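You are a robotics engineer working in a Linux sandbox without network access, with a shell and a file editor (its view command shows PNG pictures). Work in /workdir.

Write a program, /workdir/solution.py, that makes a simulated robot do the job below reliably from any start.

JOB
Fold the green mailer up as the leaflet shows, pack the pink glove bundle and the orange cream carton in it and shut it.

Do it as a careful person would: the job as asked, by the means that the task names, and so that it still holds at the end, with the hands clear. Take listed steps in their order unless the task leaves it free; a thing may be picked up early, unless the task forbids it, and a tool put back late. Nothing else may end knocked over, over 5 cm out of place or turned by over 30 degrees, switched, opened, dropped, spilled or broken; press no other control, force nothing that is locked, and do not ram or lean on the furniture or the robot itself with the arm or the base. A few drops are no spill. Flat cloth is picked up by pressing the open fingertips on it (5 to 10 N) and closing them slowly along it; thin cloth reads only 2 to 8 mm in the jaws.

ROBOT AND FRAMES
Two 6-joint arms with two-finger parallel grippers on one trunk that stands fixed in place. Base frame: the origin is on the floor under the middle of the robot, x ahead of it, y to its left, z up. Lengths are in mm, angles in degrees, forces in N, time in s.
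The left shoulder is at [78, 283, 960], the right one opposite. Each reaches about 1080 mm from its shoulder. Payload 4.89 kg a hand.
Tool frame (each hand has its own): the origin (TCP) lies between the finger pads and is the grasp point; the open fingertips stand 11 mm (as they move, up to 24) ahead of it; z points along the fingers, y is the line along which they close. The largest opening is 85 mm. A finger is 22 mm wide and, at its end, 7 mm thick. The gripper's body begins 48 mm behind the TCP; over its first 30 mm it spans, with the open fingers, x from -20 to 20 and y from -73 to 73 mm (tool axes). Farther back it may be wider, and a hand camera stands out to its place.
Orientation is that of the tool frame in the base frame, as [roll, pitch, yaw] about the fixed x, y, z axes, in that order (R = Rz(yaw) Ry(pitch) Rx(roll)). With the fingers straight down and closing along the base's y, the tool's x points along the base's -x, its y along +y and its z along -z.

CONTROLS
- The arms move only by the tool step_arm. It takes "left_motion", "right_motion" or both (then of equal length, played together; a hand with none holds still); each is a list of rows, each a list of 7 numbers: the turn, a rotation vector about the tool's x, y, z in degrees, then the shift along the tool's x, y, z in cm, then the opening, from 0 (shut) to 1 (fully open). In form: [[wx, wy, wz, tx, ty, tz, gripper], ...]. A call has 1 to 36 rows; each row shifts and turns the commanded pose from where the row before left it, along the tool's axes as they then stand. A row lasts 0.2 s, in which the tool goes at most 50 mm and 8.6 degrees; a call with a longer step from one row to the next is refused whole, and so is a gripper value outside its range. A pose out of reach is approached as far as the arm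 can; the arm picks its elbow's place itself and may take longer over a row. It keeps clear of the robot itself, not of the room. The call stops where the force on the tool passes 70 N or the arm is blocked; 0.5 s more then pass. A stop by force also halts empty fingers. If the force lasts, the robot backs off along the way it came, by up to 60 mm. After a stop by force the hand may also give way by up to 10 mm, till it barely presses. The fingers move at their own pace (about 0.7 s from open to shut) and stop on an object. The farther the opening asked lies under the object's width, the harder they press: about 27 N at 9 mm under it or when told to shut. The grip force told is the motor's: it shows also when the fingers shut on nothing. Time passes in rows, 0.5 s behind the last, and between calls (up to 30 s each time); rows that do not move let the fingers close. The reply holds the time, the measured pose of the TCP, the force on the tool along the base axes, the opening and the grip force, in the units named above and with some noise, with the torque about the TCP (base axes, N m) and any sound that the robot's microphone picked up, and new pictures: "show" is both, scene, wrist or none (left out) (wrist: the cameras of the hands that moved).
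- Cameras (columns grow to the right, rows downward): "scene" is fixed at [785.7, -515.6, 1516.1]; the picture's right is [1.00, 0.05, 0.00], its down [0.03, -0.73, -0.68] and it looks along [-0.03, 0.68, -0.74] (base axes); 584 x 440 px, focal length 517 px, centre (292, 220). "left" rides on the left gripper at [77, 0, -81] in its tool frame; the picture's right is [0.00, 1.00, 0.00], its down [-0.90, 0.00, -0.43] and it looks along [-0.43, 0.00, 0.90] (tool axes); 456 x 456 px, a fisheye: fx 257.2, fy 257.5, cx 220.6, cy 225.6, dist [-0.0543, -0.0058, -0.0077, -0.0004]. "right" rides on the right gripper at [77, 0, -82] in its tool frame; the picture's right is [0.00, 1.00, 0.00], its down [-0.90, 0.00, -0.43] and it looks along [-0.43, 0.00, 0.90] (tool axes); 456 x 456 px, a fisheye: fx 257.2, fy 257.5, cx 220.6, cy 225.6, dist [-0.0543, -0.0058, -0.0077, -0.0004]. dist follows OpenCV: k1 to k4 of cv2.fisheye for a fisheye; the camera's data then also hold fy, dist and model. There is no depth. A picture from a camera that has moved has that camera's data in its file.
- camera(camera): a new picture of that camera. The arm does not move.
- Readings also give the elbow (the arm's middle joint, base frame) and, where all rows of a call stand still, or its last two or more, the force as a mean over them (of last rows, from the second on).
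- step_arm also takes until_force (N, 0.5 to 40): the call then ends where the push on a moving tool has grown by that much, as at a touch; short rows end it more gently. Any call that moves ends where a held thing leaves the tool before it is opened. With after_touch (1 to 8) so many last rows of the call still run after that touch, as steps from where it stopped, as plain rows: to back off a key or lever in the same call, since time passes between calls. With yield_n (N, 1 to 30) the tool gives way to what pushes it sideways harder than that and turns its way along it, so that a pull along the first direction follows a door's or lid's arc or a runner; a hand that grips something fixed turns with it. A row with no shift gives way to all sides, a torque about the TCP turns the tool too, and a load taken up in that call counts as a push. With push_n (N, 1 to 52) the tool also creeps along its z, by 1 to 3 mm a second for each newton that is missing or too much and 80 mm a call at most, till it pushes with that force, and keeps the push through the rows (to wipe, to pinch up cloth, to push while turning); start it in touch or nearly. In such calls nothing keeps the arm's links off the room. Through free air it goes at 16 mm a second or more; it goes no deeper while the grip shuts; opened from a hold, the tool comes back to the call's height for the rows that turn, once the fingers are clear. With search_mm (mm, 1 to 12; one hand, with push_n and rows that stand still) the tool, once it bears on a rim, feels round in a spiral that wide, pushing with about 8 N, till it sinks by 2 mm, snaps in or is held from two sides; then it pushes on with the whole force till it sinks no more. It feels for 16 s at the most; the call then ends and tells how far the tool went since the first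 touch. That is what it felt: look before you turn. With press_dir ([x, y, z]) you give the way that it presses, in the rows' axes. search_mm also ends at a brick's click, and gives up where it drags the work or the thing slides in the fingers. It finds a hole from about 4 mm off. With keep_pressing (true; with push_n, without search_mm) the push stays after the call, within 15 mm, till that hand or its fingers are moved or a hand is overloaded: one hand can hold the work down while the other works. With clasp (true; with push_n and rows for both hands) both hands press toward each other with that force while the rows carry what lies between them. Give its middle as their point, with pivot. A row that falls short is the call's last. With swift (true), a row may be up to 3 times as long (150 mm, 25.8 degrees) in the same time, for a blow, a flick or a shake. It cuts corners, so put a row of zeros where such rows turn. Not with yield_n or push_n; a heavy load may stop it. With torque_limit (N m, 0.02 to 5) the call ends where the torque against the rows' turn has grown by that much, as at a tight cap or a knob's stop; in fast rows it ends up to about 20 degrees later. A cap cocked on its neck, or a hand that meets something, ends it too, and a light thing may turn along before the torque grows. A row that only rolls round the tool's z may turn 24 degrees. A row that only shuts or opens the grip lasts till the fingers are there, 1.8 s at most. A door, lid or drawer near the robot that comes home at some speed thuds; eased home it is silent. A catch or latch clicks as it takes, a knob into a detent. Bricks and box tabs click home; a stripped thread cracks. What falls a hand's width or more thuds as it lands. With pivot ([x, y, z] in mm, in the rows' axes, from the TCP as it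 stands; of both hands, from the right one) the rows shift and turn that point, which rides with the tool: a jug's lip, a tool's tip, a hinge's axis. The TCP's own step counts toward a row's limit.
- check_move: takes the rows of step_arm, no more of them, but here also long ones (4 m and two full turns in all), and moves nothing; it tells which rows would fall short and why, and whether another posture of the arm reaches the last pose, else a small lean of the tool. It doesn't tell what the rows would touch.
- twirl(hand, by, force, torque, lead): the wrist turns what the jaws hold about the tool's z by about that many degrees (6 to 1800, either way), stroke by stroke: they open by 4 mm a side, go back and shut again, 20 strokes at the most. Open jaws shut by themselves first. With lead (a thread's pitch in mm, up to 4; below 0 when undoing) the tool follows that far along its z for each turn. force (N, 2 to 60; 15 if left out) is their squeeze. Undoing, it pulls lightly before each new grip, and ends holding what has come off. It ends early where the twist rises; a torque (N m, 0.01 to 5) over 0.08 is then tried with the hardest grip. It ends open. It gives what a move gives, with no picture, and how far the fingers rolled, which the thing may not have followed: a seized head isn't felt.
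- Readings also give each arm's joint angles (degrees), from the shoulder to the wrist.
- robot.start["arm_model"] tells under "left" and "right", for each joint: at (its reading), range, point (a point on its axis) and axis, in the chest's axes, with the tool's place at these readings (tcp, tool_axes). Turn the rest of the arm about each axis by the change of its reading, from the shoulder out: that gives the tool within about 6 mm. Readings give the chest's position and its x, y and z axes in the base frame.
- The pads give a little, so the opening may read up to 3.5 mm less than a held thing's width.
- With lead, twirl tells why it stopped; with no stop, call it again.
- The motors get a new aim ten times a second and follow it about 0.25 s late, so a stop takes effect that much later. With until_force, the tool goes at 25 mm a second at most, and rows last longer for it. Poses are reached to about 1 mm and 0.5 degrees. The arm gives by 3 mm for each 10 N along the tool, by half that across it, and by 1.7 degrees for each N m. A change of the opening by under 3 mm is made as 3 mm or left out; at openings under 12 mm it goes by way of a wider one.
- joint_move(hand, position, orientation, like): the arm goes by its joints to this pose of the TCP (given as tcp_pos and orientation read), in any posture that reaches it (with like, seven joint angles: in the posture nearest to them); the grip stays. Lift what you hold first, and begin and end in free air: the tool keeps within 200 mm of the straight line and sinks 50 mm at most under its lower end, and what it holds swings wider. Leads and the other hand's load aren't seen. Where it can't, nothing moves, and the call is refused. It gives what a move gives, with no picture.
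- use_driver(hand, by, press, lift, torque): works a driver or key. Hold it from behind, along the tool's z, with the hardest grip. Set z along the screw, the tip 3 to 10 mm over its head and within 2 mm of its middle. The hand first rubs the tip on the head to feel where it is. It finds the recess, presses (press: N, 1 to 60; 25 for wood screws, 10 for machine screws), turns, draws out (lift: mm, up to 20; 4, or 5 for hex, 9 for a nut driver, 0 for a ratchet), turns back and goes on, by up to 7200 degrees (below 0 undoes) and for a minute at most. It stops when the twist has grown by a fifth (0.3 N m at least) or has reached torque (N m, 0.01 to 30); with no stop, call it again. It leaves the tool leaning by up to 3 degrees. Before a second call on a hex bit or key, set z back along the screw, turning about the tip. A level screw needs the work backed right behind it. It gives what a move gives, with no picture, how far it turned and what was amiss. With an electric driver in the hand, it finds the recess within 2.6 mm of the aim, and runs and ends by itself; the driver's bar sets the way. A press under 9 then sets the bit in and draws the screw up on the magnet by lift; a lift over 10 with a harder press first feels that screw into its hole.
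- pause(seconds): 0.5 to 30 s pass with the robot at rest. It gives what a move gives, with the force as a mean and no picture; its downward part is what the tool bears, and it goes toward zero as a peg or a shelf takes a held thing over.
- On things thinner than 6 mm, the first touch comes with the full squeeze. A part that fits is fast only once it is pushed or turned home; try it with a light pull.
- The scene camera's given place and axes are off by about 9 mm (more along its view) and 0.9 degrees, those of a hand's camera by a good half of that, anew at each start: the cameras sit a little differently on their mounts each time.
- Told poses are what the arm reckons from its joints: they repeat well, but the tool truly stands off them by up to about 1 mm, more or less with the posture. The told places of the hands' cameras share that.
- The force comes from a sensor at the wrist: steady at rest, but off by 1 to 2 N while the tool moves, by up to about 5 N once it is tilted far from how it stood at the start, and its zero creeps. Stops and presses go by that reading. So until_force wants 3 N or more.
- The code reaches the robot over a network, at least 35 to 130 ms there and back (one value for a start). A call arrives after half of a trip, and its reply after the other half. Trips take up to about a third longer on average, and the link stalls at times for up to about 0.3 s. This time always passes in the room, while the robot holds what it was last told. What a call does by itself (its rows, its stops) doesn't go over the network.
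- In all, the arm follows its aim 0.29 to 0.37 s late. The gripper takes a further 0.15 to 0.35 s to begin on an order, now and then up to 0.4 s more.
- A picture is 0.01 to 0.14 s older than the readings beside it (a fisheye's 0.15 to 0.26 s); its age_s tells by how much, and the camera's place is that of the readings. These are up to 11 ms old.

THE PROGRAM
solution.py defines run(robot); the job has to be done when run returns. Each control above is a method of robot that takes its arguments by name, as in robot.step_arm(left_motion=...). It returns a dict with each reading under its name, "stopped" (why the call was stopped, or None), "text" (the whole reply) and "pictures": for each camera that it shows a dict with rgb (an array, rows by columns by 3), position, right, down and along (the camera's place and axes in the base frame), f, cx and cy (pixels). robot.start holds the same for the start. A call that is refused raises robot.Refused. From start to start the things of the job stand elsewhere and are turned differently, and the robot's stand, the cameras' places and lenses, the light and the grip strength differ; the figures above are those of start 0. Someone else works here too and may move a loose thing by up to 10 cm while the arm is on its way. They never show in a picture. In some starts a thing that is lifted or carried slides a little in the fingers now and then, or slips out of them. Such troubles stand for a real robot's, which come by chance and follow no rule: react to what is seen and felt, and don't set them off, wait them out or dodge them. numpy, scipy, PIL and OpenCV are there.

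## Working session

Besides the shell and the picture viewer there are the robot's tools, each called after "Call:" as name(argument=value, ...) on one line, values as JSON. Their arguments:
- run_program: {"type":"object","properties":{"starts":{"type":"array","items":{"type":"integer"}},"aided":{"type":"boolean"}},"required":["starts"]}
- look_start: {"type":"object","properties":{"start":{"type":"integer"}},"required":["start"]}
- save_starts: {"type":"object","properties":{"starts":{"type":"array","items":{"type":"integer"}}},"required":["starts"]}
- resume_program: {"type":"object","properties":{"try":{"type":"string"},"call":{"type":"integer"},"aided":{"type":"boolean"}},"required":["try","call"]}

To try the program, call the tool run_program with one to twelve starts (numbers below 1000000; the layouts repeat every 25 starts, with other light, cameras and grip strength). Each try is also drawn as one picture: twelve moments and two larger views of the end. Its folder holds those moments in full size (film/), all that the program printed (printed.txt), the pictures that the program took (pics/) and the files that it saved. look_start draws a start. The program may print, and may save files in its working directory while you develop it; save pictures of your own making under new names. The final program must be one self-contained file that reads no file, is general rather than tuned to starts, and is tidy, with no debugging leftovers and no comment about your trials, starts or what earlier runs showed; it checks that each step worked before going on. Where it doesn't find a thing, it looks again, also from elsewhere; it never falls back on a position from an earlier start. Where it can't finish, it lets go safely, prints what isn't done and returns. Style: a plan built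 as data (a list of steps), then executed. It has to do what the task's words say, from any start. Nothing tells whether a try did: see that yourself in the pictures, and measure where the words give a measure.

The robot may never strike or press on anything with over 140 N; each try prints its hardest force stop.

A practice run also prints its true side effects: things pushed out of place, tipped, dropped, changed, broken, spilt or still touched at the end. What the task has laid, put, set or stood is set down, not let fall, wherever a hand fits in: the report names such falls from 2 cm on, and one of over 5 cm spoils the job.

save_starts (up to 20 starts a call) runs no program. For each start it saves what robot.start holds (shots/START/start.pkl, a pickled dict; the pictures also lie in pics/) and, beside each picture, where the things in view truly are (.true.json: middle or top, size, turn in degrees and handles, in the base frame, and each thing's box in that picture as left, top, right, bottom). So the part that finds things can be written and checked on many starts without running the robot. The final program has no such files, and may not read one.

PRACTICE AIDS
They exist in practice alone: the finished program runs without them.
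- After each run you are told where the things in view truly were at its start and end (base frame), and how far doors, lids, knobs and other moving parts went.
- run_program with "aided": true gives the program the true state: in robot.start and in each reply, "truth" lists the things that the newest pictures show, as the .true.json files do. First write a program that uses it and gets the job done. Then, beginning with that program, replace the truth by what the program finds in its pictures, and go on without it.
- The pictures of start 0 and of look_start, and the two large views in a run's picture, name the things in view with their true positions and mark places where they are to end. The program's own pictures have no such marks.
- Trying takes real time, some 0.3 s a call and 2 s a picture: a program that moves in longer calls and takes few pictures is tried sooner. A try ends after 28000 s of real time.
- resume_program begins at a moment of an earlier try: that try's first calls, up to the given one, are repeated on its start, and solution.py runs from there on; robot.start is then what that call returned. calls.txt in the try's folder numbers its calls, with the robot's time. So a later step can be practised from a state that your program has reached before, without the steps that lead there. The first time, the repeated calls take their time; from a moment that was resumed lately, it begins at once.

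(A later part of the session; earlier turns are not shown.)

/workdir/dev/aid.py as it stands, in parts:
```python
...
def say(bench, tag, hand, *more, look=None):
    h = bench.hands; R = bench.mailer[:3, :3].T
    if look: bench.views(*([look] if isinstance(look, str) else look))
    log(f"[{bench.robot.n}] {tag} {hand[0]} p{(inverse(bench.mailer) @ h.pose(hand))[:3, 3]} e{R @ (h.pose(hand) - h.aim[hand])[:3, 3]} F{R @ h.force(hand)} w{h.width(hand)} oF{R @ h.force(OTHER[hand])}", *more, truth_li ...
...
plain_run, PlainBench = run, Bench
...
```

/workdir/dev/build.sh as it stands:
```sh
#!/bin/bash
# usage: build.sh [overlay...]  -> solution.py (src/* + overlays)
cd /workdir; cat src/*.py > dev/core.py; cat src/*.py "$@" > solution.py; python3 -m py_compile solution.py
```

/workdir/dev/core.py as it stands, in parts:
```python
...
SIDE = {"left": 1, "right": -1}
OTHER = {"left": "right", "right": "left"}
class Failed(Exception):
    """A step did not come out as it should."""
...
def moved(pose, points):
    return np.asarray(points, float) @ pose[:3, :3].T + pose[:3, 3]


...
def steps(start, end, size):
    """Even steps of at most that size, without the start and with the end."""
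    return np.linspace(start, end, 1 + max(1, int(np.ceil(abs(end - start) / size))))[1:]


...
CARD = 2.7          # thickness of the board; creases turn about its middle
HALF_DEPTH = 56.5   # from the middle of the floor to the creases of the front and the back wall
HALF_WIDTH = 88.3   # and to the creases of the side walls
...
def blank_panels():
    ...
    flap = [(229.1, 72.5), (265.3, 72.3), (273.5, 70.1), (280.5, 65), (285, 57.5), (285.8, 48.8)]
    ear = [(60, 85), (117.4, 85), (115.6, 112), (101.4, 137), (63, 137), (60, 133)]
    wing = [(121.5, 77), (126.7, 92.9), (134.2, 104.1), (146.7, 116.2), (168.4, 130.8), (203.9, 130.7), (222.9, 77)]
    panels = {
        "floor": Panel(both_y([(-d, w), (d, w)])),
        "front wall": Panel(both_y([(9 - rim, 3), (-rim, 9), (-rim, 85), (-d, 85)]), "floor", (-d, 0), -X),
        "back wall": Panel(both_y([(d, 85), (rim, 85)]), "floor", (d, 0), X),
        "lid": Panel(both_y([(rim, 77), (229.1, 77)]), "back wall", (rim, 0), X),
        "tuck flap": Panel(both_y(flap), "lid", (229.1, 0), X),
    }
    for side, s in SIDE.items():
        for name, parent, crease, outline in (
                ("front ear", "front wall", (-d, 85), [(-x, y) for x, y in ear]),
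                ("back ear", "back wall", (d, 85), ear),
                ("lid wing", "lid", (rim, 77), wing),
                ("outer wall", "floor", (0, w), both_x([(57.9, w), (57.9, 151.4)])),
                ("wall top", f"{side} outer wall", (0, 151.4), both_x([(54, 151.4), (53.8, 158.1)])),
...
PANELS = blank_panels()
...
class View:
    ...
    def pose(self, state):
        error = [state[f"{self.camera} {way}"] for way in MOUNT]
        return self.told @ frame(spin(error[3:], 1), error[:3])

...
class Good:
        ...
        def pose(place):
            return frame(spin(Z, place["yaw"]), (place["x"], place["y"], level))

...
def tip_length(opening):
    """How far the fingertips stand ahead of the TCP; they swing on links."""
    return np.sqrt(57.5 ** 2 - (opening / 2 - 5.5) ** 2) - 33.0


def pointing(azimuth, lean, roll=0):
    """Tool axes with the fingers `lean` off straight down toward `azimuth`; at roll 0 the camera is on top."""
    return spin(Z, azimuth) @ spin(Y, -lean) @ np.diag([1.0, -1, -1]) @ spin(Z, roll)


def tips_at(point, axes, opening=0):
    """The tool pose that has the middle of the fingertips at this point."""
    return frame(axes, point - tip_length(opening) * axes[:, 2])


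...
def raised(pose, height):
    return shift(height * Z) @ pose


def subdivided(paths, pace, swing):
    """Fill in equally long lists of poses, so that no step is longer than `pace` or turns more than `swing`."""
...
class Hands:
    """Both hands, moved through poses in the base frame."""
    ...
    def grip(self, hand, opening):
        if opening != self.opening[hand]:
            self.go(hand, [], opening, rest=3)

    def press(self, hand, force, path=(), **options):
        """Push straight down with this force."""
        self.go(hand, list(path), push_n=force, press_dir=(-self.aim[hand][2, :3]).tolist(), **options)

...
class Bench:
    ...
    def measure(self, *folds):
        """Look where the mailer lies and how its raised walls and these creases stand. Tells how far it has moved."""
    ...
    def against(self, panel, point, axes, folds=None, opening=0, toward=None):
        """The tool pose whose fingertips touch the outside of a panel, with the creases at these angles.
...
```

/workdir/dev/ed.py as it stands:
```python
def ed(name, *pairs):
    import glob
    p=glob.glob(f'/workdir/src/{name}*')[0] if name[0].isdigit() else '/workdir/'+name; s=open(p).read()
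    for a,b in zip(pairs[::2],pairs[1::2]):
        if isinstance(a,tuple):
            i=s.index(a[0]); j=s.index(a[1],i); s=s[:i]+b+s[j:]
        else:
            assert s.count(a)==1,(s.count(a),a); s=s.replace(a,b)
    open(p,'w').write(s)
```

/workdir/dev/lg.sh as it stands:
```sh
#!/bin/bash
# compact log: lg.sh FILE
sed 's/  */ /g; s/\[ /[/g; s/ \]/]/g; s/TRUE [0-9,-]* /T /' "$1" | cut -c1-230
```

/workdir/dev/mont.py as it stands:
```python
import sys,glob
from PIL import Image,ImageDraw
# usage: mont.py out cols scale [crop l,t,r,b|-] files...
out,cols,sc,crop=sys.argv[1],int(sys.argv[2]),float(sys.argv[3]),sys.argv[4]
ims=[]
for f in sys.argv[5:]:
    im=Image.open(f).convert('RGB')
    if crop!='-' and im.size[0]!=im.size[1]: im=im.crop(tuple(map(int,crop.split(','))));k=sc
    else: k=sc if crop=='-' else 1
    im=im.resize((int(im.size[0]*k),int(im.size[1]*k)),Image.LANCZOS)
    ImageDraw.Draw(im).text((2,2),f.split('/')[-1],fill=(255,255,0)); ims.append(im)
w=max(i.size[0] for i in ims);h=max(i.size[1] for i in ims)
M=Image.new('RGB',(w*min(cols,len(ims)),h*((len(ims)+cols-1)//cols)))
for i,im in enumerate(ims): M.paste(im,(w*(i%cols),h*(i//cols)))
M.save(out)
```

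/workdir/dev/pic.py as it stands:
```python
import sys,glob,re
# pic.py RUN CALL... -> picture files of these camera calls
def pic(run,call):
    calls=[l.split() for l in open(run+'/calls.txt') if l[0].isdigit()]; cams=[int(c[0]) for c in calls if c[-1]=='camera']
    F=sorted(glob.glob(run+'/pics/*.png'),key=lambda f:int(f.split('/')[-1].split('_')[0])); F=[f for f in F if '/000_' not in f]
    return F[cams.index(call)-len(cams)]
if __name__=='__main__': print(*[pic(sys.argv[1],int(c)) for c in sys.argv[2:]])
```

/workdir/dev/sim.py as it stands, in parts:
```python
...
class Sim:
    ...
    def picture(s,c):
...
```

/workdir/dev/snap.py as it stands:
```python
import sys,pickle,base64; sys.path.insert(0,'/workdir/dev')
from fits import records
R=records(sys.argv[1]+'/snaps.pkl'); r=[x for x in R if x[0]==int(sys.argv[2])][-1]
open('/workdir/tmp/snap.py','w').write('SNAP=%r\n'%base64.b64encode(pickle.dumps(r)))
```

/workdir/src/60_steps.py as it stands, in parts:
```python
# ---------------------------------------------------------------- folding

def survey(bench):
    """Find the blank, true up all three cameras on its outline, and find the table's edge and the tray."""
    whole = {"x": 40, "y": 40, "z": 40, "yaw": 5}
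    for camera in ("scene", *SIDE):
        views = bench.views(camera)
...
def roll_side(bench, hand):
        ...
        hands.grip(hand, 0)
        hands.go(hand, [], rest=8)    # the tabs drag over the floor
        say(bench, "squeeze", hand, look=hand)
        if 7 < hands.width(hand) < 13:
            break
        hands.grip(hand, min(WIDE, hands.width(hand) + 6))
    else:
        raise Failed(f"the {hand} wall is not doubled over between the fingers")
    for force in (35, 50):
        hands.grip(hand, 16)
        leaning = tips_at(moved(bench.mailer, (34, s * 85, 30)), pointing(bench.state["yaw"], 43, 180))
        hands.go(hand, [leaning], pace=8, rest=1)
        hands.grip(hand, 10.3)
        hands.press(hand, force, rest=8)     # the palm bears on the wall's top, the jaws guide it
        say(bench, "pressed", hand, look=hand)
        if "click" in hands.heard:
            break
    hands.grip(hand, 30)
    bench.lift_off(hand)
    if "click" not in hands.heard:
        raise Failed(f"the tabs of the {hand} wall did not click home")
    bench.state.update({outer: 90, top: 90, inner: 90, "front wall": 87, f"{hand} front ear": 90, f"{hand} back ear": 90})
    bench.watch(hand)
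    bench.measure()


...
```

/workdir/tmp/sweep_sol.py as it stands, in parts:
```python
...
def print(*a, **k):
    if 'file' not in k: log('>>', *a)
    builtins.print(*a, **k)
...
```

```bash
cd /workdir; cat src/30_vision.py
```

```text
# ---------------------------------------------------------------- seeing

MOUNT = ("right", "down", "along", "pitch", "pan", "roll")  # the ways a camera can be off its told place


def mount_spread(camera):
    spread = (6, 6, 12, 0.8, 0.8, 0.8) if camera == "scene" else (4, 4, 7, 0.5, 0.5, 0.5)
    return {f"{camera} {way}": size for way, size in zip(MOUNT, spread)}


class View:
    """One picture with its camera. A state holds the mailer's pose and folds and the cameras' errors."""

    def __init__(self, camera, picture):
        self.camera = camera
        self.rgb = np.asarray(picture["rgb"], np.float32)
        self.told = frame(np.transpose([picture[k] for k in MOUNT[:3]]), picture["position"])
        self.focal = np.array([picture["f"], picture.get("fy", picture["f"])])
        self.centre = np.array([picture["cx"], picture["cy"]]) - 0.5
        self.fisheye = picture.get("dist")
        red, green, blue = np.moveaxis(cv2.GaussianBlur(self.rgb, (0, 0), 0.8), 2, 0)
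        self.greenness = np.minimum(green - red, 1.3 * (green - blue)) / (green + 15) - 0.12
        self.green = self.greenness > 0
        self.blue = (blue > 1.5 * red + 5) & (blue > 1.2 * green)
        self.table = (red > green) & (green > np.maximum(blue, 0.7 * red)) & (red - blue > 0.2 * red + 8) & (red > 60)
        self.evidence = self.green.astype(np.float32) - np.where(self.table, 1, 0.2) * ~self.green

    def pose(self, state):
        error = [state[f"{self.camera} {way}"] for way in MOUNT]
        return self.told @ frame(spin(error[3:], 1), error[:3])

    def lens(self, angle):
        """How far from the centre, in focal lengths, a ray at this angle (radians) is drawn."""
        if self.fisheye is None:
            return np.tan(np.minimum(angle, 1.3))
        angle = np.minimum(angle, 1.4)
        return angle * np.polyval([*self.fisheye[::-1], 1], angle ** 2)

    def project(self, state, points):
        seen = moved(inverse(self.pose(state)), points)
        angle = np.arctan2(np.hypot(seen[..., 0], seen[..., 1]), seen[..., 2])
        return self.centre + self.focal * unit(seen[..., :2]) * self.lens(angle)[..., None]

    def on_level(self, state, pixels, height):
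        """Where the rays through these pixels meet a level plane."""
        offset = (np.asarray(pixels, float) - self.centre) / self.focal
        angles = np.linspace(0, 1.3, 400)
        angle = np.interp(np.linalg.norm(offset, axis=-1, keepdims=True), self.lens(angles), angles)
        pose = self.pose(state)
        rays = np.concatenate([unit(offset) * np.sin(angle), np.cos(angle)], axis=-1) @ pose[:3, :3].T
        return pose[:3, 3] + rays * (height - pose[2, 3]) / np.minimum(rays[..., 2:], -0.05)

    def sample(self, image, pixels):
        pixels = np.asarray(pixels, np.float32)
        return cv2.remap(image.astype(np.float32), pixels[..., 0], pixels[..., 1], cv2.INTER_LINEAR)

    def silhouette(self, state):
        mask = np.zeros(self.green.shape, np.uint8)
        rims = [moved(pose, PANELS[name].rim + Z * CARD / 2) for name, pose in panel_frames(state).items()]
        pixels = np.round(16 * self.project(state, np.vstack(rims))).astype(np.int32)
        for rim in np.split(pixels, np.cumsum([len(rim) for rim in rims])[:-1]):
            cv2.fillPoly(mask, [rim], 1, shift=4)
        return mask

    def support(self, state):
        """Green pixels inside the model's silhouette, less those that are surely not the mailer."""
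        return float(self.evidence[self.silhouette(state) > 0].sum())

    def borders(self, inside, pixels, normals, reach):
        """Along each normal, the nearest place where the signed map `inside` ends.

        Gives whether there is one, how far out it lies, and whether bare table lies beyond it.
        """
        along = np.arange(-reach - 4, reach + 4.1, 0.5)
        lines = pixels[:, None] + along[:, None] * normals[:, None]
        within = self.sample(inside, lines) > 0
        ends = within[:, 8:-8] & ~within[:, 9:-7] & within[:, 4:-12] & ~within[:, 13:-3]
        index = 8 + np.argmin(np.where(ends, abs(along[8:-8]), np.inf), axis=1)
        rows = np.arange(len(pixels))
        colours = self.sample(self.rgb, lines)[rows[:, None], index[:, None] + np.arange(-5, 7)]
        inner, outer = colours[:, :2].mean(axis=1), colours[:, -2:].mean(axis=1)
        contrast = inner - outer
        share = np.einsum("nkc,nc->nk", colours - outer[:, None], contrast) / (1 + (contrast ** 2).sum(axis=1))[:, None]
        offset = along[index] - 1.75 + 0.5 * share[:, 2:-2].sum(axis=1)
        found = ends.any(axis=1) & (abs(offset - along[index]) < 2)
        return found, offset, self.sample(self.table, lines)[rows, index + 6] > 0.5

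    def outline(self, state, reach):
        """Pair points on the model's silhouette with the border of the green nearest to them."""
        parts, eye = [], self.pose(state)[:3, 3]
        for number, (name, pose) in enumerate(panel_frames(state).items()):
            upper = (eye - pose[:3, 3]) @ pose[:3, 2] > CARD / 2    # only the faces are green, not the cut edges
            marks, outward = PANELS[name].marks + upper * CARD * Z, PANELS[name].normals
            pixels, ahead, out = self.project(state, moved(pose, [marks, marks + np.cross(Z, outward), marks + outward]))
            normals = unit((ahead - pixels)[:, ::-1] * (1, -1))
            normals *= np.sign(np.sum(normals * (out - pixels), axis=1))[:, None]
            parts.append((np.full(len(marks), number), marks, pixels, normals))
        numbers, marks, pixels, normals = (np.concatenate(part) for part in zip(*parts))
        beyond = pixels[:, None] + np.array([2.5, 4, 5.5])[:, None] * normals[:, None]
        free = self.sample(self.silhouette(state), beyond).max(axis=1) < 0.3
        found, offset, on_table = self.borders(self.greenness, pixels, normals, reach)
        use = free & found & (on_table | (offset > -1.5))  # green that ends early may only be hidden by a hand
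        return numbers[use], marks[use], (pixels + offset[:, None] * normals)[use], normals[use]

    def misfit(self, state):
        """The share of the silhouette's area that the picture clearly contradicts."""
        mask = self.silhouette(state)
        _, blobs = cv2.connectedComponents(self.green.astype(np.uint8))
        own = self.green & np.isin(blobs, np.unique(blobs[mask > 0]))
        distance = cv2.distanceTransform(1 - mask, cv2.DIST_L2, 3)
        spilt = own & (distance > 2) & (distance < 25)
        bare = self.table & (cv2.erode(mask, np.ones((5, 5), np.uint8)) > 0)
        return (spilt.sum() + bare.sum() + 1) / ((own & (mask > 0)).sum() + 1)


def support(views, state):
    return sum(view.support(state) for view in views)


def misfit(views, state):
    return np.median([view.misfit(state) for view in views])


def refined(views, state, spread, reaches=(8, 5, 3, 2)):
    """Fit the entries of the state that `spread` names (with how far off each may be) to the outlines."""
    names = list(spread)
    start, sizes = np.array([state[n] for n in names], float), np.array([spread[n] for n in names], float)

    def state_at(change):
        return {**state, **dict(zip(names, start + change * sizes))}

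    def residuals(change, pairs, scale):
        trial = state_at(change)
        frames = np.array(list(panel_frames(trial).values()))
        parts = [change]
        for view, (numbers, marks, pixels, normals) in zip(views, pairs):
            points = np.einsum("nij,nj->ni", frames[numbers, :3, :3], marks) + frames[numbers, :3, 3]
            miss = np.sum((view.project(trial, points) - pixels) * normals, axis=1)
            parts.append(np.sign(miss) * scale * np.sqrt(np.log1p((miss / scale) ** 2)))
        return np.concatenate(parts)

    change = np.zeros(len(names))
    for reach in reaches:
        pairs = [view.outline(state_at(change), reach) for view in views]
        change = least_squares(residuals, change, args=(pairs, reach / 3), diff_step=None, max_nfev=6).x
    return state_at(change)


def improved(score, state, strides, scales=(1, 0.5, 0.25)):
    """Step the named entries of the state while the score grows, with ever shorter strides."""
    best = score(state)
    for scale in scales:
        better = True
        while better:
            better = False
            for name, stride in strides.items():
                for sign in (1, -1):
                    trial = {**state, name: state[name] + sign * scale * stride}
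                    if (value := score(trial)) > best + 2:
                        state, best, better = trial, value, True
                        break
    return state


def climbed(views, state, strides):
    """Coarse search for the silhouettes that cover the green best."""
    return improved(lambda trial: support(views, trial), state, strides)


def searched(view, state):
    """Find the mailer, folded as the state says, anywhere in one picture. Without green, the state stays."""
    count, _, stats, middles = cv2.connectedComponentsWithStats(view.green.astype(np.uint8))
    if count < 2 or stats[1:, cv2.CC_STAT_AREA].max() < 800:
        return state
    middle = view.on_level(state, middles[1 + stats[1:, cv2.CC_STAT_AREA].argmax()], state["z"])
    trials = []
    for yaw in range(-180, 180, 15):
        trial = {**state, "x": middle[0], "y": middle[1], "yaw": yaw}
        drawn = view.on_level(state, np.argwhere(view.silhouette(trial)).mean(axis=0)[::-1], state["z"])
        trial["x"], trial["y"], _ = 2 * middle - drawn
        trials.append(trial)
    trials.sort(key=view.support)
    return max((climbed([view], trial, {"x": 12, "y": 12, "yaw": 6}) for trial in trials[-3:]), key=view.support)


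def patches(views, masks, state):
    """The points round the mailer, at the table's height, that are marked in two pictures or more; patch by patch."""
    span = np.arange(-600, 601, 3)
    points = mailer_frame(state)[:3, 3] + np.stack([*np.meshgrid(span, span), np.zeros((len(span),) * 2)], axis=-1)
    votes = sum(view.sample(mask, view.project(state, points)) for view, mask in zip(views, masks))
    marked = cv2.morphologyEx((votes > 1.5).astype(np.uint8), cv2.MORPH_OPEN, np.ones((3, 3), np.uint8))
    return points[marked > 0], cv2.connectedComponents(marked)[1][marked > 0]


def table_edge(views, state):
    """A frame on the table's edge nearest to the robot, with x into the table."""
    masks = []
    for view in views:
        warmth = cv2.GaussianBlur(view.rgb[..., 0] - view.rgb[..., 2], (0, 0), 1)
        masks.append(view.table & (warmth > 0.62 * np.percentile(np.r_[warmth[view.table], 0], 70)))
    span, middle = np.arange(-390, 391, 3), mailer_frame(state)[:3, 3]
    points = patches(views, masks, state)[0] - middle
    points = points[np.linalg.norm(points, axis=1) < span[-1]]
    best = (0,)
    for angle in bearing(middle) + np.arange(-75, 76):
        profile = np.histogram(points @ heading(angle), span)[0]
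        rise = np.convolve(profile, [1] * 5 + [-3] * 5, "same")[:len(span) // 2 + 10]
        best = max(best, (rise.max(), angle, span[rise.argmax()]))
    if best[0] < 250:
        raise Failed("the table's edge is not in sight")
    return frame(spin(Z, best[1]), middle + best[2] * heading(best[1]))


def tray_points(views, state):
    points, numbers = patches(views, [view.blue for view in views], state)
    if len(points) < 100:
        raise Failed("the tray is not in sight")
    return points[numbers == np.bincount(numbers).argmax()][::5]


class Good:
    """A flat thing to be packed. Its frame lies in the middle of its underside, with x along its length."""

    def __init__(self, name, size, colour):
        self.name, self.colour = name, colour
        self.length, self.width, self.height = size
        ticks = np.linspace(-0.5, 0.5, 5)
        self.points = np.array([(x, y, z) for x in ticks for y in ticks for z in (0, 1)]) * size

    def pixels(self, view):
        red, green, blue = np.moveaxis(cv2.GaussianBlur(view.rgb, (0, 0), 1), 2, 0)
        redness, yellowness = (red - green) / (red + 10), (green - blue) / (red + 10)
        if self.colour == "pink":
            mask = (redness > 0.08) & (yellowness < -0.01) & (red > 0.95 * blue) & (red > 35)
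        else:
            hue = (red - green) / np.maximum(red - blue, 1)
            wood_red, wood_redness, wood_hue = (np.median(np.r_[kind[view.table], 0.2]) for kind in (red, redness, hue))
            mask = (redness > wood_redness + 0.1) & (yellowness > 0.1) & (red > 50)
            mask |= (hue > wood_hue + 0.07) & (hue < 0.85) & (red > np.maximum(wood_red, green + 20))   # in a glare
        mask = cv2.morphologyEx(mask.astype(np.uint8), cv2.MORPH_OPEN, np.ones((3, 3), np.uint8))
        return cv2.morphologyEx(mask, cv2.MORPH_CLOSE, np.ones((9, 9), np.uint8))

    def silhouette(self, view, state, pose):
        hull = cv2.convexHull(np.round(16 * view.project(state, moved(pose, self.points))).astype(np.int32))
        return cv2.fillConvexPoly(np.zeros(view.green.shape, np.uint8), hull, 1, shift=4) > 0

    def found(self, view, state, level):
        """Its pose if it lies flat at this height, and the share of it that the picture bears out."""
        def pose(place):
            return frame(spin(Z, place["yaw"]), (place["x"], place["y"], level))

        best = None, 0
        outlines, _ = cv2.findContours(self.pixels(view), cv2.RETR_EXTERNAL, cv2.CHAIN_APPROX_NONE)
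        for outline in sorted(outlines, key=cv2.contourArea)[-3:]:
            blob = cv2.fillConvexPoly(np.zeros(view.green.shape, np.uint8), cv2.convexHull(outline), 1) > 0
            evidence = np.where(blob, 1, np.where(view.blue | view.green, -1, -0.2))
            rim = view.on_level(state, outline[:, 0], level + self.height / 2)
            (x, y), (a, b), yaw = cv2.minAreaRect(rim[:, :2].astype(np.float32))
            place = improved(lambda trial: evidence[self.silhouette(view, state, pose(trial))].sum(),
                             {"x": x, "y": y, "yaw": yaw + 90 * (b > a)}, {"x": 1, "y": 1, "yaw": 1}, (4, 2, 1, 0.5))
            drawn = self.silhouette(view, state, pose(place))
            if (share := (drawn & blob).sum() / ((drawn | blob).sum() + 20)) > best[1]:
                best = pose(place), share
        return best


GLOVES = Good("pink glove bundle", (100, 52, 18), "pink")
CARTON = Good("orange cream carton", (110, 40, 19), "orange")
```

```bash
cd /workdir; cat > tmp/q.py <<'EOF'
import sys; sys.path.insert(0,'dev')
import pickle, core
from core import *
np.set_printoptions(precision=1, suppress=True, linewidth=200)
class B(Bench):
    def __init__(s): pass
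b=B(); b.state={"x":0,"y":0,"z":0,"yaw":0,**dict.fromkeys(PANELS,0)}
b.state.update({'lid':-17.5,'tuck flap':51.1})
hand='left'; opening=38; start=-17.5; bench=b
def axes(lean): return pointing(0, lean, -90 * SIDE[hand])
def cradling(lid):
    folds = {"back wall": 90, "lid": lid, "tuck flap": np.interp(lid - start, (0, 32), (bench.state["tuck flap"], 112))}
    return bench.against("tuck flap", (261, 0), axes(max(0, lid - 34)), folds, opening, -X)
def pressing(lid):
    lean = np.interp(lid, (68, 88), (34, 0))
    return bench.against("lid", (197, 0), axes(lean), {"back wall": 90, "lid": lid}, opening, X)
A=[*np.arange(68, start - 2, -3)[::-1], *steps(68, 88, 2)]
path = [*map(cradling, np.arange(68, start - 2, -3)[::-1]), *map(pressing, steps(68, 88, 2))]
fine=subdivided([[raised(path[0],30),*path]],8,8.4)[0]
for i,p in enumerate(fine):
    if i>34:
        a=[A[k] for k,q in enumerate(path) if np.allclose(q,p)]
        tip=p[:3,3]+tip_length(opening)*p[:3,2]; d=p[:3,1]*np.sign(p[0,1])
        print(i,a,p[:3,3],'front finger',tip-19*d,'rear',tip+19*d)
EOF
python3 tmp/q.py
```

```text
35 [np.float64(53.0)] [-29.5  -0.  129.7] front finger [-40.   -0.  101.9] rear [ -4.1  -0.  114.2]
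36 [np.float64(56.0)] [-32.8  -0.  125.1] front finger [-41.9  -0.   96.8] rear [ -6.6  -0.  111. ]
37 [np.float64(59.0)] [-35.9  -0.  120.4] front finger [-43.4  -0.   91.6] rear [ -9.   -0.  107.6]
38 [np.float64(62.0)] [-38.7  -0.  115.4] front finger [-44.7  -0.   86.3] rear [-11.2  -0.  104.1]
39 [np.float64(65.0)] [-41.2  -0.  110.4] front finger [-45.7  -0.   81. ] rear [-13.2  -0.  100.5]
40 [np.float64(68.0)] [-43.5  -0.  105.2] front finger [-46.5  -0.   75.6] rear [-15.   -0.   96.9]
41 [np.float64(70.0)] [-46.1   0.  103. ] front finger [-50.8   0.   73.6] rear [-18.1   0.   92.9]
42 [np.float64(72.0)] [-46.7   0.  102.1] front finger [-53.1   0.   73. ] rear [-19.3   0.   90.4]
43 [np.float64(74.0)] [-47.    0.  101.1] front finger [-55.2   0.   72.5] rear [-20.4   0.   87.8]
44 [np.float64(76.0)] [-47.2   0.  100. ] front finger [-57.    0.   71.9] rear [-21.4   0.   85.2]
45 [np.float64(78.0)] [-47.1   0.   98.8] front finger [-58.6   0.   71.4] rear [-22.2   0.   82.5]
46 [np.float64(80.0)] [-46.8   0.   97.5] front finger [-59.9   0.   70.8] rear [-23.    0.   79.7]
47 [np.float64(82.0)] [-46.3   0.   96.1] front finger [-61.    0.   70.2] rear [-23.6   0.   77. ]
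48 [np.float64(84.0)] [-45.6   0.   94.7] front finger [-61.8   0.   69.7] rear [-24.1   0.   74.2]
49 [np.float64(86.0)] [-44.8   0.   93.1] front finger [-62.4   0.   69.1] rear [-24.4   0.   71.4]
50 [np.float64(88.0)] [-43.7   0.   91.4] front finger [-62.7   0.   68.5] rear [-24.7   0.   68.5]
--
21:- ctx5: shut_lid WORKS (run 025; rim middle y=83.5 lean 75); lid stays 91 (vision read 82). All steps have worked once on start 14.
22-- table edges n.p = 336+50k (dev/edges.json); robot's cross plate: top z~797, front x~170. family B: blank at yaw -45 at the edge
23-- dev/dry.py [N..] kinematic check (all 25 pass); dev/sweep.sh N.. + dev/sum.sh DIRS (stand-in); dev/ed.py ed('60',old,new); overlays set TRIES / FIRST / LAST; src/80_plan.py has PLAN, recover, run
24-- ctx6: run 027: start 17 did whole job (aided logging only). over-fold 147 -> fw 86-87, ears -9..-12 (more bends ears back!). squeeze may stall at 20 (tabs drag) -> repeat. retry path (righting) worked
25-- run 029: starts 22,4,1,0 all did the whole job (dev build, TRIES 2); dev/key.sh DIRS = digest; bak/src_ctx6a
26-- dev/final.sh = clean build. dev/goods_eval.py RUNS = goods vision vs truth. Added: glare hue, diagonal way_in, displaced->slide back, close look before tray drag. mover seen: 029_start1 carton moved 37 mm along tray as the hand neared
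```

```bash
cd /workdir; python3 dev/mont.py tmp/m.png 3 1 - $(python3 dev/pic.py runs/030_start41 469 470 471 485 486 487)
```

```text
(no output)
```

View /workdir/tmp/m.png

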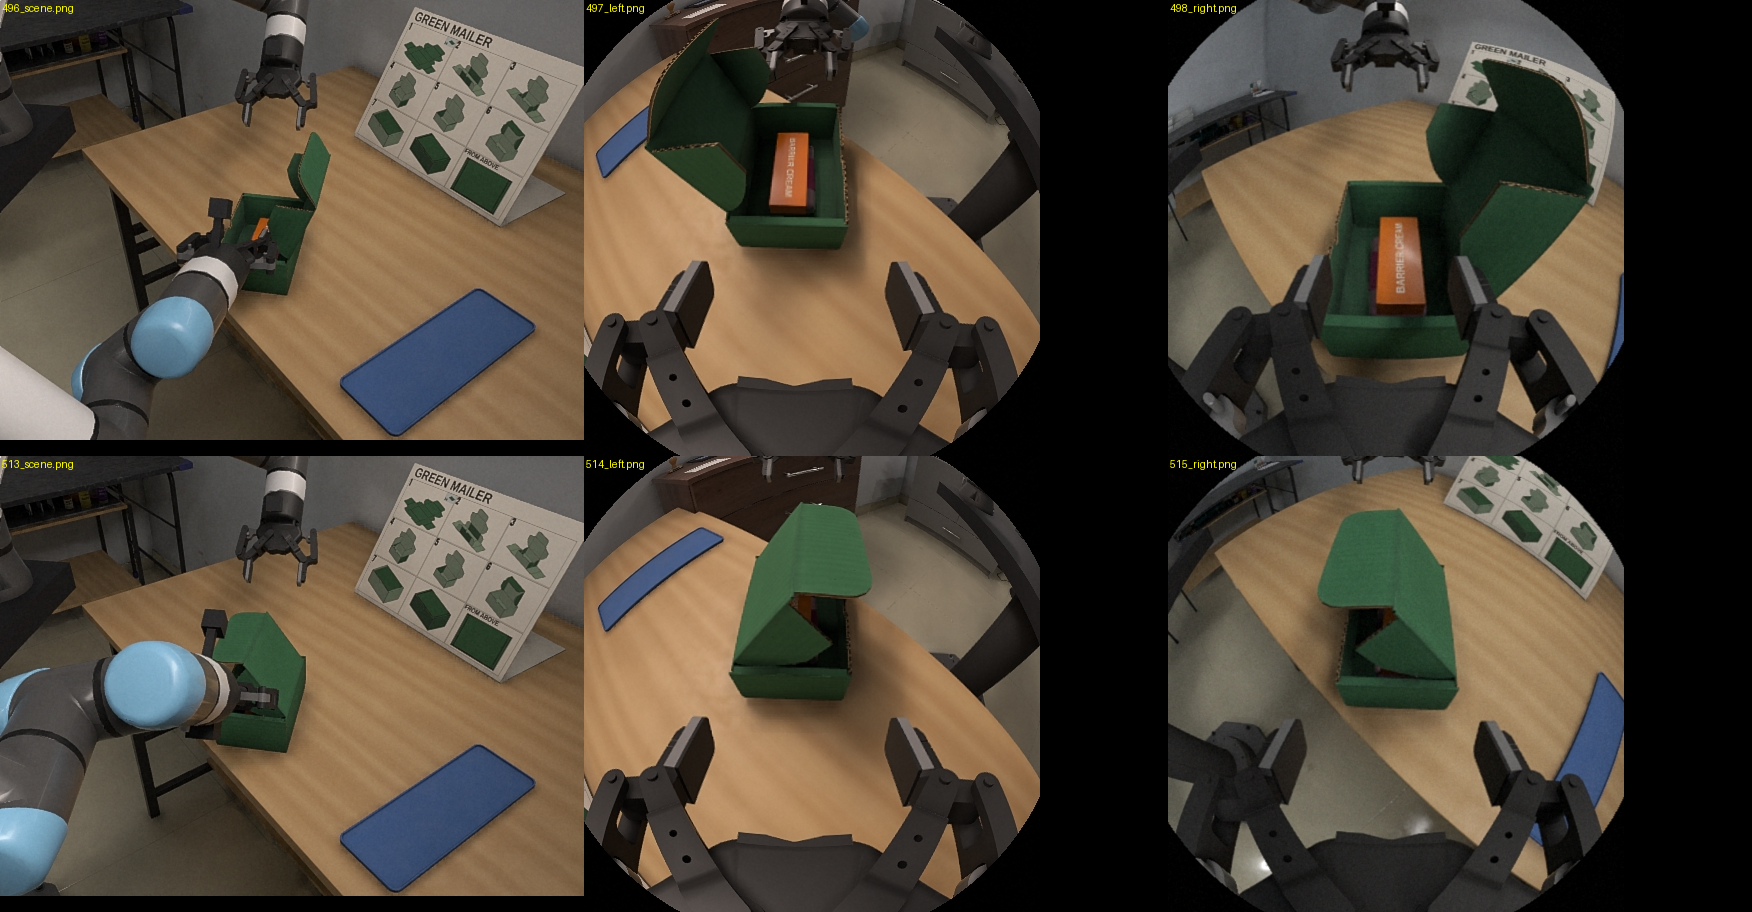

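```bash
cd /workdir; dev/lg.sh runs/030_start27/log.txt | awk '/#12 /,/#13 /' | cut -c1-215; echo; dev/lg.sh runs/030_start30/log.txt | awk '/#7 /,/#8 /' | cut -c1-215
```

```text
== [292] t=574 #12 crease the tuck flap
[295] seen 653.9,164.2,729.2 y-6.0 l=-18.9 fw=90.0 bw=88.3 misfit 0.000 0.000 0.002 p(915,-111,743 y45 t0) o(1014,-12,743 y45 t0) T y-5 t0 llw=91 l=-21 rlw=92 tf=52
[298] found r p[6.9 -169.8 169.9] e[-0.2 -0.1 -0.1] F[-2.1 -0.1 1.4] w85.2 oF[-1.1 -0.9 2.3] [284.9 -244.9 4.] 51 
[302] close look 0.93 r p[285.4 -243.8 74.9] e[0.6 1.1 0.3] F[-0.2 0.3 0.4] w76.5 oF[-1.2 -0.3 1.8] [916.2 -112.2 733.2] [0. 0. -100.] p(915,-111,743 y45 t0) o(1014,-12,743 y45 t0) T y-5 t0 bw=90 fw=90 llw=91 l=-21 
[305] gripped r p[289.9 -246. 29.6] e[0.2 1.4 0.] F[-0.5 0. 0.5] w52.0 oF[-0.8 -0.6 1.7] 17.7 
[310] seen 653.9,163.0,729.2 y-5.9 l=-13.5 fw=90.2 bw=84.6 misfit 0.000 0.002 0.001 p(670,-9,820 y39 t0) o(1014,-12,743 y45 t0) T y-5 t0 bw=90 llw=91 l=-21 rlw=92 tf=52
[314] seen 654.0,162.7,729.2 y-6.6 fw=89.4 bw=84.6 misfit 0.000 0.002 0.029 p(645,163,819 y84 t0) o(1014,-12,743 y45 t0) T y-5 t0 bw=90 fw=90 llw=91 l=-21 rlw=92
 [316] stopped stopped in row 1 (right hand): the held thing left the tool; the commanded pose is now the measured one
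[317] down r p[-0.5 0.6 52.7] e[0. 0. 0.] F[-0.4 0.4 0.5] w46.8 oF[-0.8 -0.6 1.7] 24.434596924316793 p(655,163,742 y84 t0) o(1014,-12,743 y45 t0) T y-5 t0 bw=90 fw=90 llw=91 l=-21 rlw=92 tf=52
[322] down r p[129.1 -192.7 22.9] e[0.3 0.4 0.3] F[-0.1 -0. 0.5] w50.4 oF[-0.9 -0.9 1.4] -2.665403075683116 p(655,163,742 y84 t0) o(1014,-12,743 y45 t0) T y-5 t0 bw=90 llw=91 l=-21 rlw=92 tf=52
[327] seen 656.0,163.6,729.2 y-5.7 l=-21.0 fw=87.9 bw=90.4 misfit 0.001 0.001 0.000 p(655,163,742 y84 t0) o(1014,-12,743 y45 t0) T y-5 t0 bw=90 fw=90 llw=91 l=-21 rlw=92 tf=52
[330] found r p[123.7 -195.7 104.2] e[-0. 0.5 0.6] F[-0.4 0.6 -0.5] w70.4 oF[-0.7 -0.9 1.5] [-2.4 -3.8 2.7] 90 
== [330] t=614 #13 pack the pink glove bundle

== [165] t=348 #7 fold in the left back ear
[168] tipped r p[68.8 -97.6 184.9] e[-0.3 0.3 -1.1] F[-0.2 2.3 0.4] w2.8 oF[-1.1 -0.6 -1.] T y-1 t12 bw=79 lfe=95 llw=5 rbe=91 rfe=98
[177] squeeze l p[-14.5 84. 49.6] e[0.5 -1. 0.4] F[0.6 -4.7 3.4] w9.2 oF[0.2 7.4 1.8] T y-1 t0 bw=86 fw=86 lbe=90 lfe=90 liw=111 llw=5 low=90 lwt=69 rbe=91
[182] pressed l p[17.5 84.5 39.8] e[0. 0. 0.] F[1.5 -2.5 34.9] w10.4 oF[1.2 7.4 0.5] T y-1 t0 bw=88 fw=86 lbe=90 lfe=90 liw=109 llw=5 low=90 lwt=70 rbe=91
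[187] pressed l p[17.8 84.1 40.4] e[0. 0. 0.] F[3.3 -5.6 50.4] w11.2 oF[0.9 6.9 -0.4] T y-1 t0 bw=88 fw=86 lbe=90 lfe=90 liw=109 llw=5 low=90 lwt=70 rbe=91
XX [189] roll_side:1137 [17.8 86.8 119.6] [68.7 -70. 164.1]
>> Could not roll the left side over: the tabs of the left wall did not click home
[200] seen 638.9,170.0,728.7 y-0.7 fw=87.2 bw=87.0 misfit 0.034 0.365 0.017 T y-1 t0 lbe=90 lfe=90 liw=110 llw=5 low=90 lwt=69 rbe=91 rfe=98
[203] seen 638.9,169.9,728.7 y-0.8 low=85.2 lwt=51.3 liw=40.9 fw=87.2 bw=87.0 misfit 0.000 0.011 0.000 T y-1 t0 lbe=90 lfe=90 liw=110 llw=5 low=90 lwt=69 rbe=91 rfe=98
[207] seen 638.6,170.7,728.7 y-0.8 fw=87.1 bw=87.2 misfit 0.000 0.009 0.000 T y-1 t0 lbe=90 lfe=90 liw=110 llw=5 low=90 lwt=69 rbe=91
[210] pinched r p[64.7 -69.6 164.2] e[0.1 0.4 -0.7] F[-0.1 1.9 1.] w2.8 oF[-1.1 -0.4 -1.2] 
[214] seen 635.9,170.0,728.7 y-0.4 fw=88.5 bw=87.0 misfit 0.001 0.003 0.028 T y-1 t0 bw=87 lbe=90 lfe=90 liw=109 llw=5 low=90 lwt=69 rbe=91 rfe=98
[226] squeeze l p[-15.6 84.9 49.1] e[-0.6 -0.1 -0.1] F[-1.2 -2.6 1.2] w9.2 oF[1.4 4.2 1.2] T y-1 t0 bw=87 fw=86 lbe=90 lfe=90 liw=110 llw=5 low=90 lwt=70 rbe=91
 [230] heard: click, click
[231] pressed l p[15.9 84.4 37.4] e[0. 0. 0.] F[2.3 -0.9 35.] w10.4 oF[-1.1 5. 0.8] T y-1 t0 bw=87 fw=88 lbe=90 lfe=90 liw=86 llw=5 low=90 lwt=95 rbe=91
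[237] seen 637.0,173.8,728.7 y-1.0 fw=89.8 bw=87.4 misfit 0.000 0.015 0.007 T y-1 t0 bw=87 lbe=90 lfe=90 liw=86 llw=5 low=90 lwt=94 rbe=91 rfe=98
== [237] t=460 #8 roll the left side over
```

```bash
cd /workdir; PYTHONPATH=dev python3 - <<'EOF'
from ed import ed
ed('40','''            if stopped and "left the tool" in stopped and not laden:
                row''','''            if stopped and "left the tool" in stopped:
                if laden:
                    raise Failed("what the hand held has slipped out")
                row''')
ed('30','''def searched(view, state):
    """Find the mailer, folded as the state says, anywhere in one picture. Without green, the state stays."""''',
'''def searched(view, state, swing=180):
    """Find the mailer, folded as the state says and turned by up to `swing`, anywhere in one picture."""''',
'for yaw in range(-180, 180, 15):','for yaw in state["yaw"] + np.arange(-swing, swing, 15):')
ed('50','searched(view, self.state) for','searched(view, self.state, 75) for',
'''        self.measure()
        trials = [{**self.state, **dict(zip(creases, angles))}
''','''        before = self.state
        self.measure()
        trials = [{**state, **dict(zip(creases, angles))} for state in (before, self.state)
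''')
EOF
dev/key.sh runs/029* runs/030* | grep -oE '^0[0-9_a-z]+|sq[^|]*\|( c[^|]*\|)*' | tr '\n' ' ' | sed 's/ 0\([23]\)/\n0\1/g'; echo; grep -h -B1 -A3 'squeeze' runs/030_start{27,29}/log.txt | sed 's/  */ /g' | grep -E 'squeeze|pressed|heard' | sed -E 's/e\[[^]]*\]//; s/oF.*TRUE[^t]*t[0-9]+//' | cut -c1-160
```

```text
029_start0 sq9.4:85,85,70 | c, c | sq17.6:88,88,78 | sq9.7:88,89,79 | c, c |
029_start1 sq9.2:86,86,69 | c, c | sq9.2:88,89,75 | c, c |
029_start22 sq9.2:86,86,70 | c, c | sq9.2:87,89,71 | c, c |
029_start4 sq9.2:85,86,70 | c, c | sq9.6:88,88,74 | c, c |
030_start27 sq9.2:86,86,70 | c, c | sq9.2:87,89,71 | c, c |
030_start29 sq9.6:86,86,70 | c, c | sq9.2:87,89,71 | c, c |
030_start30 sq9.2:86,86,69 | sq9.2:86,87,70 | c, c | sq9.2:88,89,70 | c, c |
030_start35 sq9.2:86,87,70 | c, c | sq9.7:88,88,74 | c, c |
030_start41 sq9.3:86,86,71 | c, c | sq9.3:87,89,71 | c, c |
030_start46 sq9.2:86,86,70 | c, c | sq9.2:87,89,71 | c, c | 
[181] squeeze l p[-15. 85.3 49.4]  F[ 1.4 -2.8 3.7] w9.2  bw=86 fw=86 lbe=90 lfe=90 liw=110 llw=5 low=90 lwt=70 rbe=90
 [185] heard: click, click
[186] pressed l p[16.9 85.2 37.9]  F[ 1.8 -3.5 34.1] w10.4  bw=86 fw=87 lbe=90 lfe=90 liw=88 llw=5 low=90 lwt=93 rbe=90
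[218] squeeze r p[-15.2 -85.7 49.6]  F[-0.6 -0.9 0.6] w9.2  bw=89 fw=87 llw=2 lwt=92 rbe=90 rfe=90 riw=109 row=90 rwt=71
 [222] heard: click, click
[223] pressed r p[ 17.3 -84.7 38.1]  F[-1.8 -4.3 34. ] w11.2  bw=89 fw=89 llw=2 lwt=92 rbe=90 rfe=90 riw=88 row=90 rwt=92
[177] squeeze l p[-16. 84.2 49.3]  F[ 0.3 -2.2 1.2] w9.6  bw=86 fw=86 lbe=90 lfe=90 liw=110 low=90 lwt=70 rbe=95 rfe=93
 [181] heard: click, click
[182] pressed l p[16.4 84.2 36.7]  F[ 1.2 -4.6 34. ] w10.4  fw=87 lbe=90 lfe=90 liw=87 low=90 lwt=93 rbe=95
[214] squeeze r p[-15. -84.8 48.8]  F[-1.1 -2.2 -0.4] w9.2  bw=89 fw=87 lwt=92 rbe=90 rfe=90 riw=109 row=90 rwt=71
 [218] heard: click, click
[219] pressed r p[ 16.9 -83.9 35.7]  F[-4. -6. 34.] w11.2  bw=89 fw=89 lwt=92 l=-2 rbe=90 rfe=90 riw=88 row=90 rwt=92
```

```bash
cd /workdir; python3 dev/snap.py runs/030_start30 165; cat > tmp/dbg.py <<'EOF'
TRIES=1
def trial(bench):
    hands=bench.hands; hand='left'
    hands.aim={h:hands.pose(h) for h in SIDE}; hands.opening={'left':10.3,'right':0}; hands.sunk.add(hand)
    say(bench,'start',hand,look=hand)
    hands.press(hand, 8, rest=6); say(bench,'light',hand,look=hand)
    hands.opening[hand]=0
    hands.press(hand, 8, rest=8); say(bench,'squeezed',hand,look=hand)
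    hands.press(hand, 35, rest=8); say(bench,'35',hand,look=hand)
    hands.press(hand, 50, rest=8); say(bench,'50',hand,look=hand)
    hands.opening[hand]=10.3
    hands.press(hand, 50, rest=8); say(bench,'50 open',hand,look=hand)
PLAN=[('trial',trial,(),[])]
EOF
dev/build.sh dev/aid.py tmp/snap.py tmp/dbg.py
```

```text
(no output)
```

Call:
resume_program(try="030_start30", call=182, aided=true)

```text
start 30: the program ran to its end; ended at 393 s after 11 calls; force stops 0; side effects: mailer lid is still touched; mailer flap is still touched; mailer right dust is still touched; mailer left roll is still touched; picture: runs/032_start30/film.png
truly, at the start (base frame, mm): green mailer middle [700.0, 96.0, 731.0], turned -55.0 degrees; pink glove bundle middle [1071.0, -181.0, 743.0], turned 44.0 degrees; green mailer inside top [703.0, 99.0, 733.0], turned -55.0 degrees; orange cream carton middle [974.0, -81.0, 743.0], turned 44.0 degrees; green mailer left outer wall middle [631.0, 195.0, 731.0], turned to -0.0 degrees (shut 90.0, open 0.0); green mailer left wall top middle [611.0, 223.0, 731.0], turned to 0.0 degrees (shut 90.0, open 0.0); green mailer left inner wall middle [591.0, 251.0, 731.0], turned to 0.0 degrees (shut 90.0, open 0.0); green mailer left back ear middle [708.0, 236.0, 731.0], turned to 0.0 degrees (shut 90.0, open 0.0); green mailer left front ear middle [566.0, 137.0, 731.0], turned to -0.0 degrees (shut 90.0, open 0.0); green mailer back wall middle [772.0, 147.0, 731.0], turned to -0.0 degrees (shut 90.0, open 0.0); green mailer front wall middle [628.0, 46.0, 731.0], turned to 0.0 degrees (shut 90.0, open 0.0); green mailer left lid wing middle [786.0, 278.0, 731.0], turned to 0.0 degrees (shut 90.0, open 0.0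); green mailer lid middle [843.0, 196.0, 731.0], turned to -0.0 degrees (shut 90.0, open 0.0); green mailer right outer wall middle [768.0, -2.0, 731.0], turned to -0.0 degrees (shut 90.0, open 0.0); green mailer right back ear middle [834.0, 56.0, 731.0], turned to 0.0 degrees (shut 90.0, open 0.0); green mailer right front ear middle [691.0, -44.0, 731.0], turned to -0.0 degrees (shut 90.0, open 0.0)
truly, at the end (base frame, mm): green mailer middle [640.0, 170.0, 731.0], turned -91.0 degrees; pink glove bundle middle [1071.0, -181.0, 743.0], turned 44.0 degrees; green mailer inside top [644.0, 170.0, 733.0], turned -91.0 degrees; orange cream carton middle [974.0, -81.0, 743.0], turned 44.0 degrees; green mailer left outer wall middle [643.0, 258.0, 763.0], turned to 89.6 degrees (shut 90.0, open 0.0); green mailer left inner wall middle [642.0, 252.0, 763.0], turned to 85.4 degrees (shut 90.0, open 0.0); green mailer left back ear middle [675.0, 254.0, 763.0], turned to 89.5 degrees (shut 90.0, open 0.0); green mailer left wall top middle [642.0, 255.0, 794.0], turned to 95.0 degrees (shut 90.0, open 0.0); green mailer left front ear middle [610.0, 256.0, 763.0], turned to 89.5 degrees (shut 90.0, open 0.0); green mailer right lid wing middle [700.0, 68.0, 850.0], turned to -1.0 degrees (shut 90.0, open 0.0); green mailer tuck flap middle [707.0, 168.0, 932.0], turned to -0.0 degrees (shut 90.0, open 0.0); green mailer lid middle [702.0, 168.0, 849.0], turned to -1.3 degrees (shut 90.0, open 0.0); green mailer back wall middle [698.0, 168.0, 763.0], turned to 87.9 degrees (shut 90.0, open 0.0); green mailer left lid wing middle [703.0, 269.0, 850.0], turned to 5.0 degrees (shut 90.0, open 0.0); green mailer front wall middle [583.0, 171.0, 763.0], turned to 87.9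 degrees (shut 90.0, open 0.0); green mailer right back ear middle [671.0, 85.0, 763.0], turned to 90.9 degrees (shut 90.0, open 0.0)
truly, parts that move: green mailer left outer wall turns from 90 (shut) to 0 (open) degrees: -0 at the start, -0 to 90.6 on the way, 89.6 at the end; green mailer left wall top turns from 90 (shut) to 0 (open) degrees: 0 at the start, 0 to 96.7 on the way, 95 at the end; green mailer left inner wall turns from 90 (shut) to 0 (open) degrees: 0 at the start, 0 to 110.8 on the way, 85.4 at the end; green mailer left back ear turns from 90 (shut) to 0 (open) degrees: 0 at the start, -2.3 to 150.6 on the way, 89.5 at the end; green mailer left front ear turns from 90 (shut) to 0 (open) degrees: -0 at the start, -20.1 to 158.8 on the way, 89.5 at the end; green mailer back wall turns from 90 (shut) to 0 (open) degrees: -0 at the start, -0 to 136.2 on the way, 87.9 at the end; green mailer front wall turns from 90 (shut) to 0 (open) degrees: 0 at the start, 0 to 143.6 on the way, 87.9 at the end; green mailer left lid wing turns from 90 (shut) to 0 (open) degrees: 0 at the start, 0 to 16.2 on the way, 5 at the end
The mailer is folded, packed and shut.
```

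```bash
cd /workdir; dev/lg.sh runs/032*/log.txt
```

```text
[166] start l p[17.3 84.4 39.7] e[0. 0. 0.] F[2.4 -2.8 34.3] w10.4 oF[0. 7.2 0.4] T y-1 t0 bw=88 fw=86 lbe=90 lfe=90 liw=109 llw=5 low=90 lwt=70 rbe=91
[168] light l p[17.6 84.4 40.7] e[0. 0. 0.] F[0.5 -3.1 9.1] w10.8 oF[0.5 7.9 0.6] T y-1 t0 bw=88 fw=86 lbe=90 lfe=90 liw=110 llw=5 low=90 lwt=69 rbe=91
[170] squeezed l p[17.4 84.6 40.5] e[0. 0. 0.] F[4.5 -2.6 6.4] w9.2 oF[-0.5 6.5 -1.7] T y-1 t0 bw=87 fw=86 lbe=90 lfe=90 liw=107 llw=5 low=90 lwt=73 rbe=91
 [171] heard: click, click
[172] 35 l p[17.2 84.4 39.4] e[0. 0. 0.] F[2. -2.1 37.8] w9.6 oF[0.1 8.5 -0.2] T y-1 t0 bw=88 fw=87 lbe=90 lfe=90 liw=98 llw=5 low=90 lwt=82 rbe=91
[174] 50 l p[17.2 84.2 37.6] e[0. 0. 0.] F[4.9 -2.6 48.6] w9.6 oF[-1.1 9.9 1.3] T y-1 t0 bw=88 fw=88 lbe=90 lfe=90 liw=86 llw=5 low=90 lwt=94 rbe=91
[176] 50 open l p[17.1 84.5 36.9] e[0. 0. 0.] F[1.9 -0.3 51.9] w10.4 oF[-0.3 7.7 0.7] T y-1 t0 bw=88 fw=88 lbe=90 lfe=90 liw=85 llw=5 low=90 lwt=95 rbe=91
== [176] t=393 #0 trial
>> The mailer is folded, packed and shut.
```

```bash
cd /workdir; PYTHONPATH=dev python3 - <<'EOF'
from ed import ed
s=open('src/60_steps.py').read()
a=s.index('    for force in (35, 50):'); b=s.index('    hands.grip(hand, 30)\n')
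s=s[:a]+'''    hands.grip(hand, 16)
    hands.go(hand, [tips_at(moved(bench.mailer, (34, s * 85, 30)), pointing(bench.state["yaw"], 43, 180))], pace=8, rest=1)
    hands.grip(hand, 10.3)
    for force, opening in ((35, 10.3), (8, 10.3), (8, 0), (50, 0), (50, 10.3)):
        hands.press(hand, force, opening=opening, rest=8)     # the palm bears on the wall's top, the jaws guide it
        say(bench, "pressed", hand, look=hand)
        if opening and "click" in hands.heard:
            break
'''+s[b:]
s=s.replace('(bench.state["tuck flap"], 112))','(bench.state["tuck flap"], TUCKED))')
s=s.replace('''- folding

''','''- folding

TUCKED = 112    # how far the flap is bent while it passes the front wall


''',1)
open('src/60_steps.py','w').write(s)
EOF
python3 dev/snap.py runs/030_start29 412; cat > tmp/dbg.py <<'EOF'
FIRST=15; TRIES=3
plain_go = Hands.go
ATT=[0]
def go(self, hand, path, opening=None, **o):
    global TUCKED
    if o.get('until_force') != 30: return plain_go(self, hand, path, opening, **o)
    n = len(path); ATT[0]+=1
    cuts = [0, n-17, n-15, n-14, n-13, n-12, n-10, n]
    for a, b in zip(cuts, cuts[1:]):
        r = plain_go(self, hand, path[a:b], opening, **o)
        say(BENCH, f'lid {68+3*(b-n+10)}', hand, look=(OTHER[hand], 'scene'))
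        if r or (ATT[0]==1 and b==n-13):
            TUCKED=116
            return True
    return False
Hands.go = go
old_init = PlainBench.__init__
def init(self, robot):
    global BENCH
    old_init(self, robot); BENCH = self
PlainBench.__init__ = init
EOF
dev/build.sh dev/aid.py tmp/snap.py tmp/dbg.py
```

```text
(no output)
```

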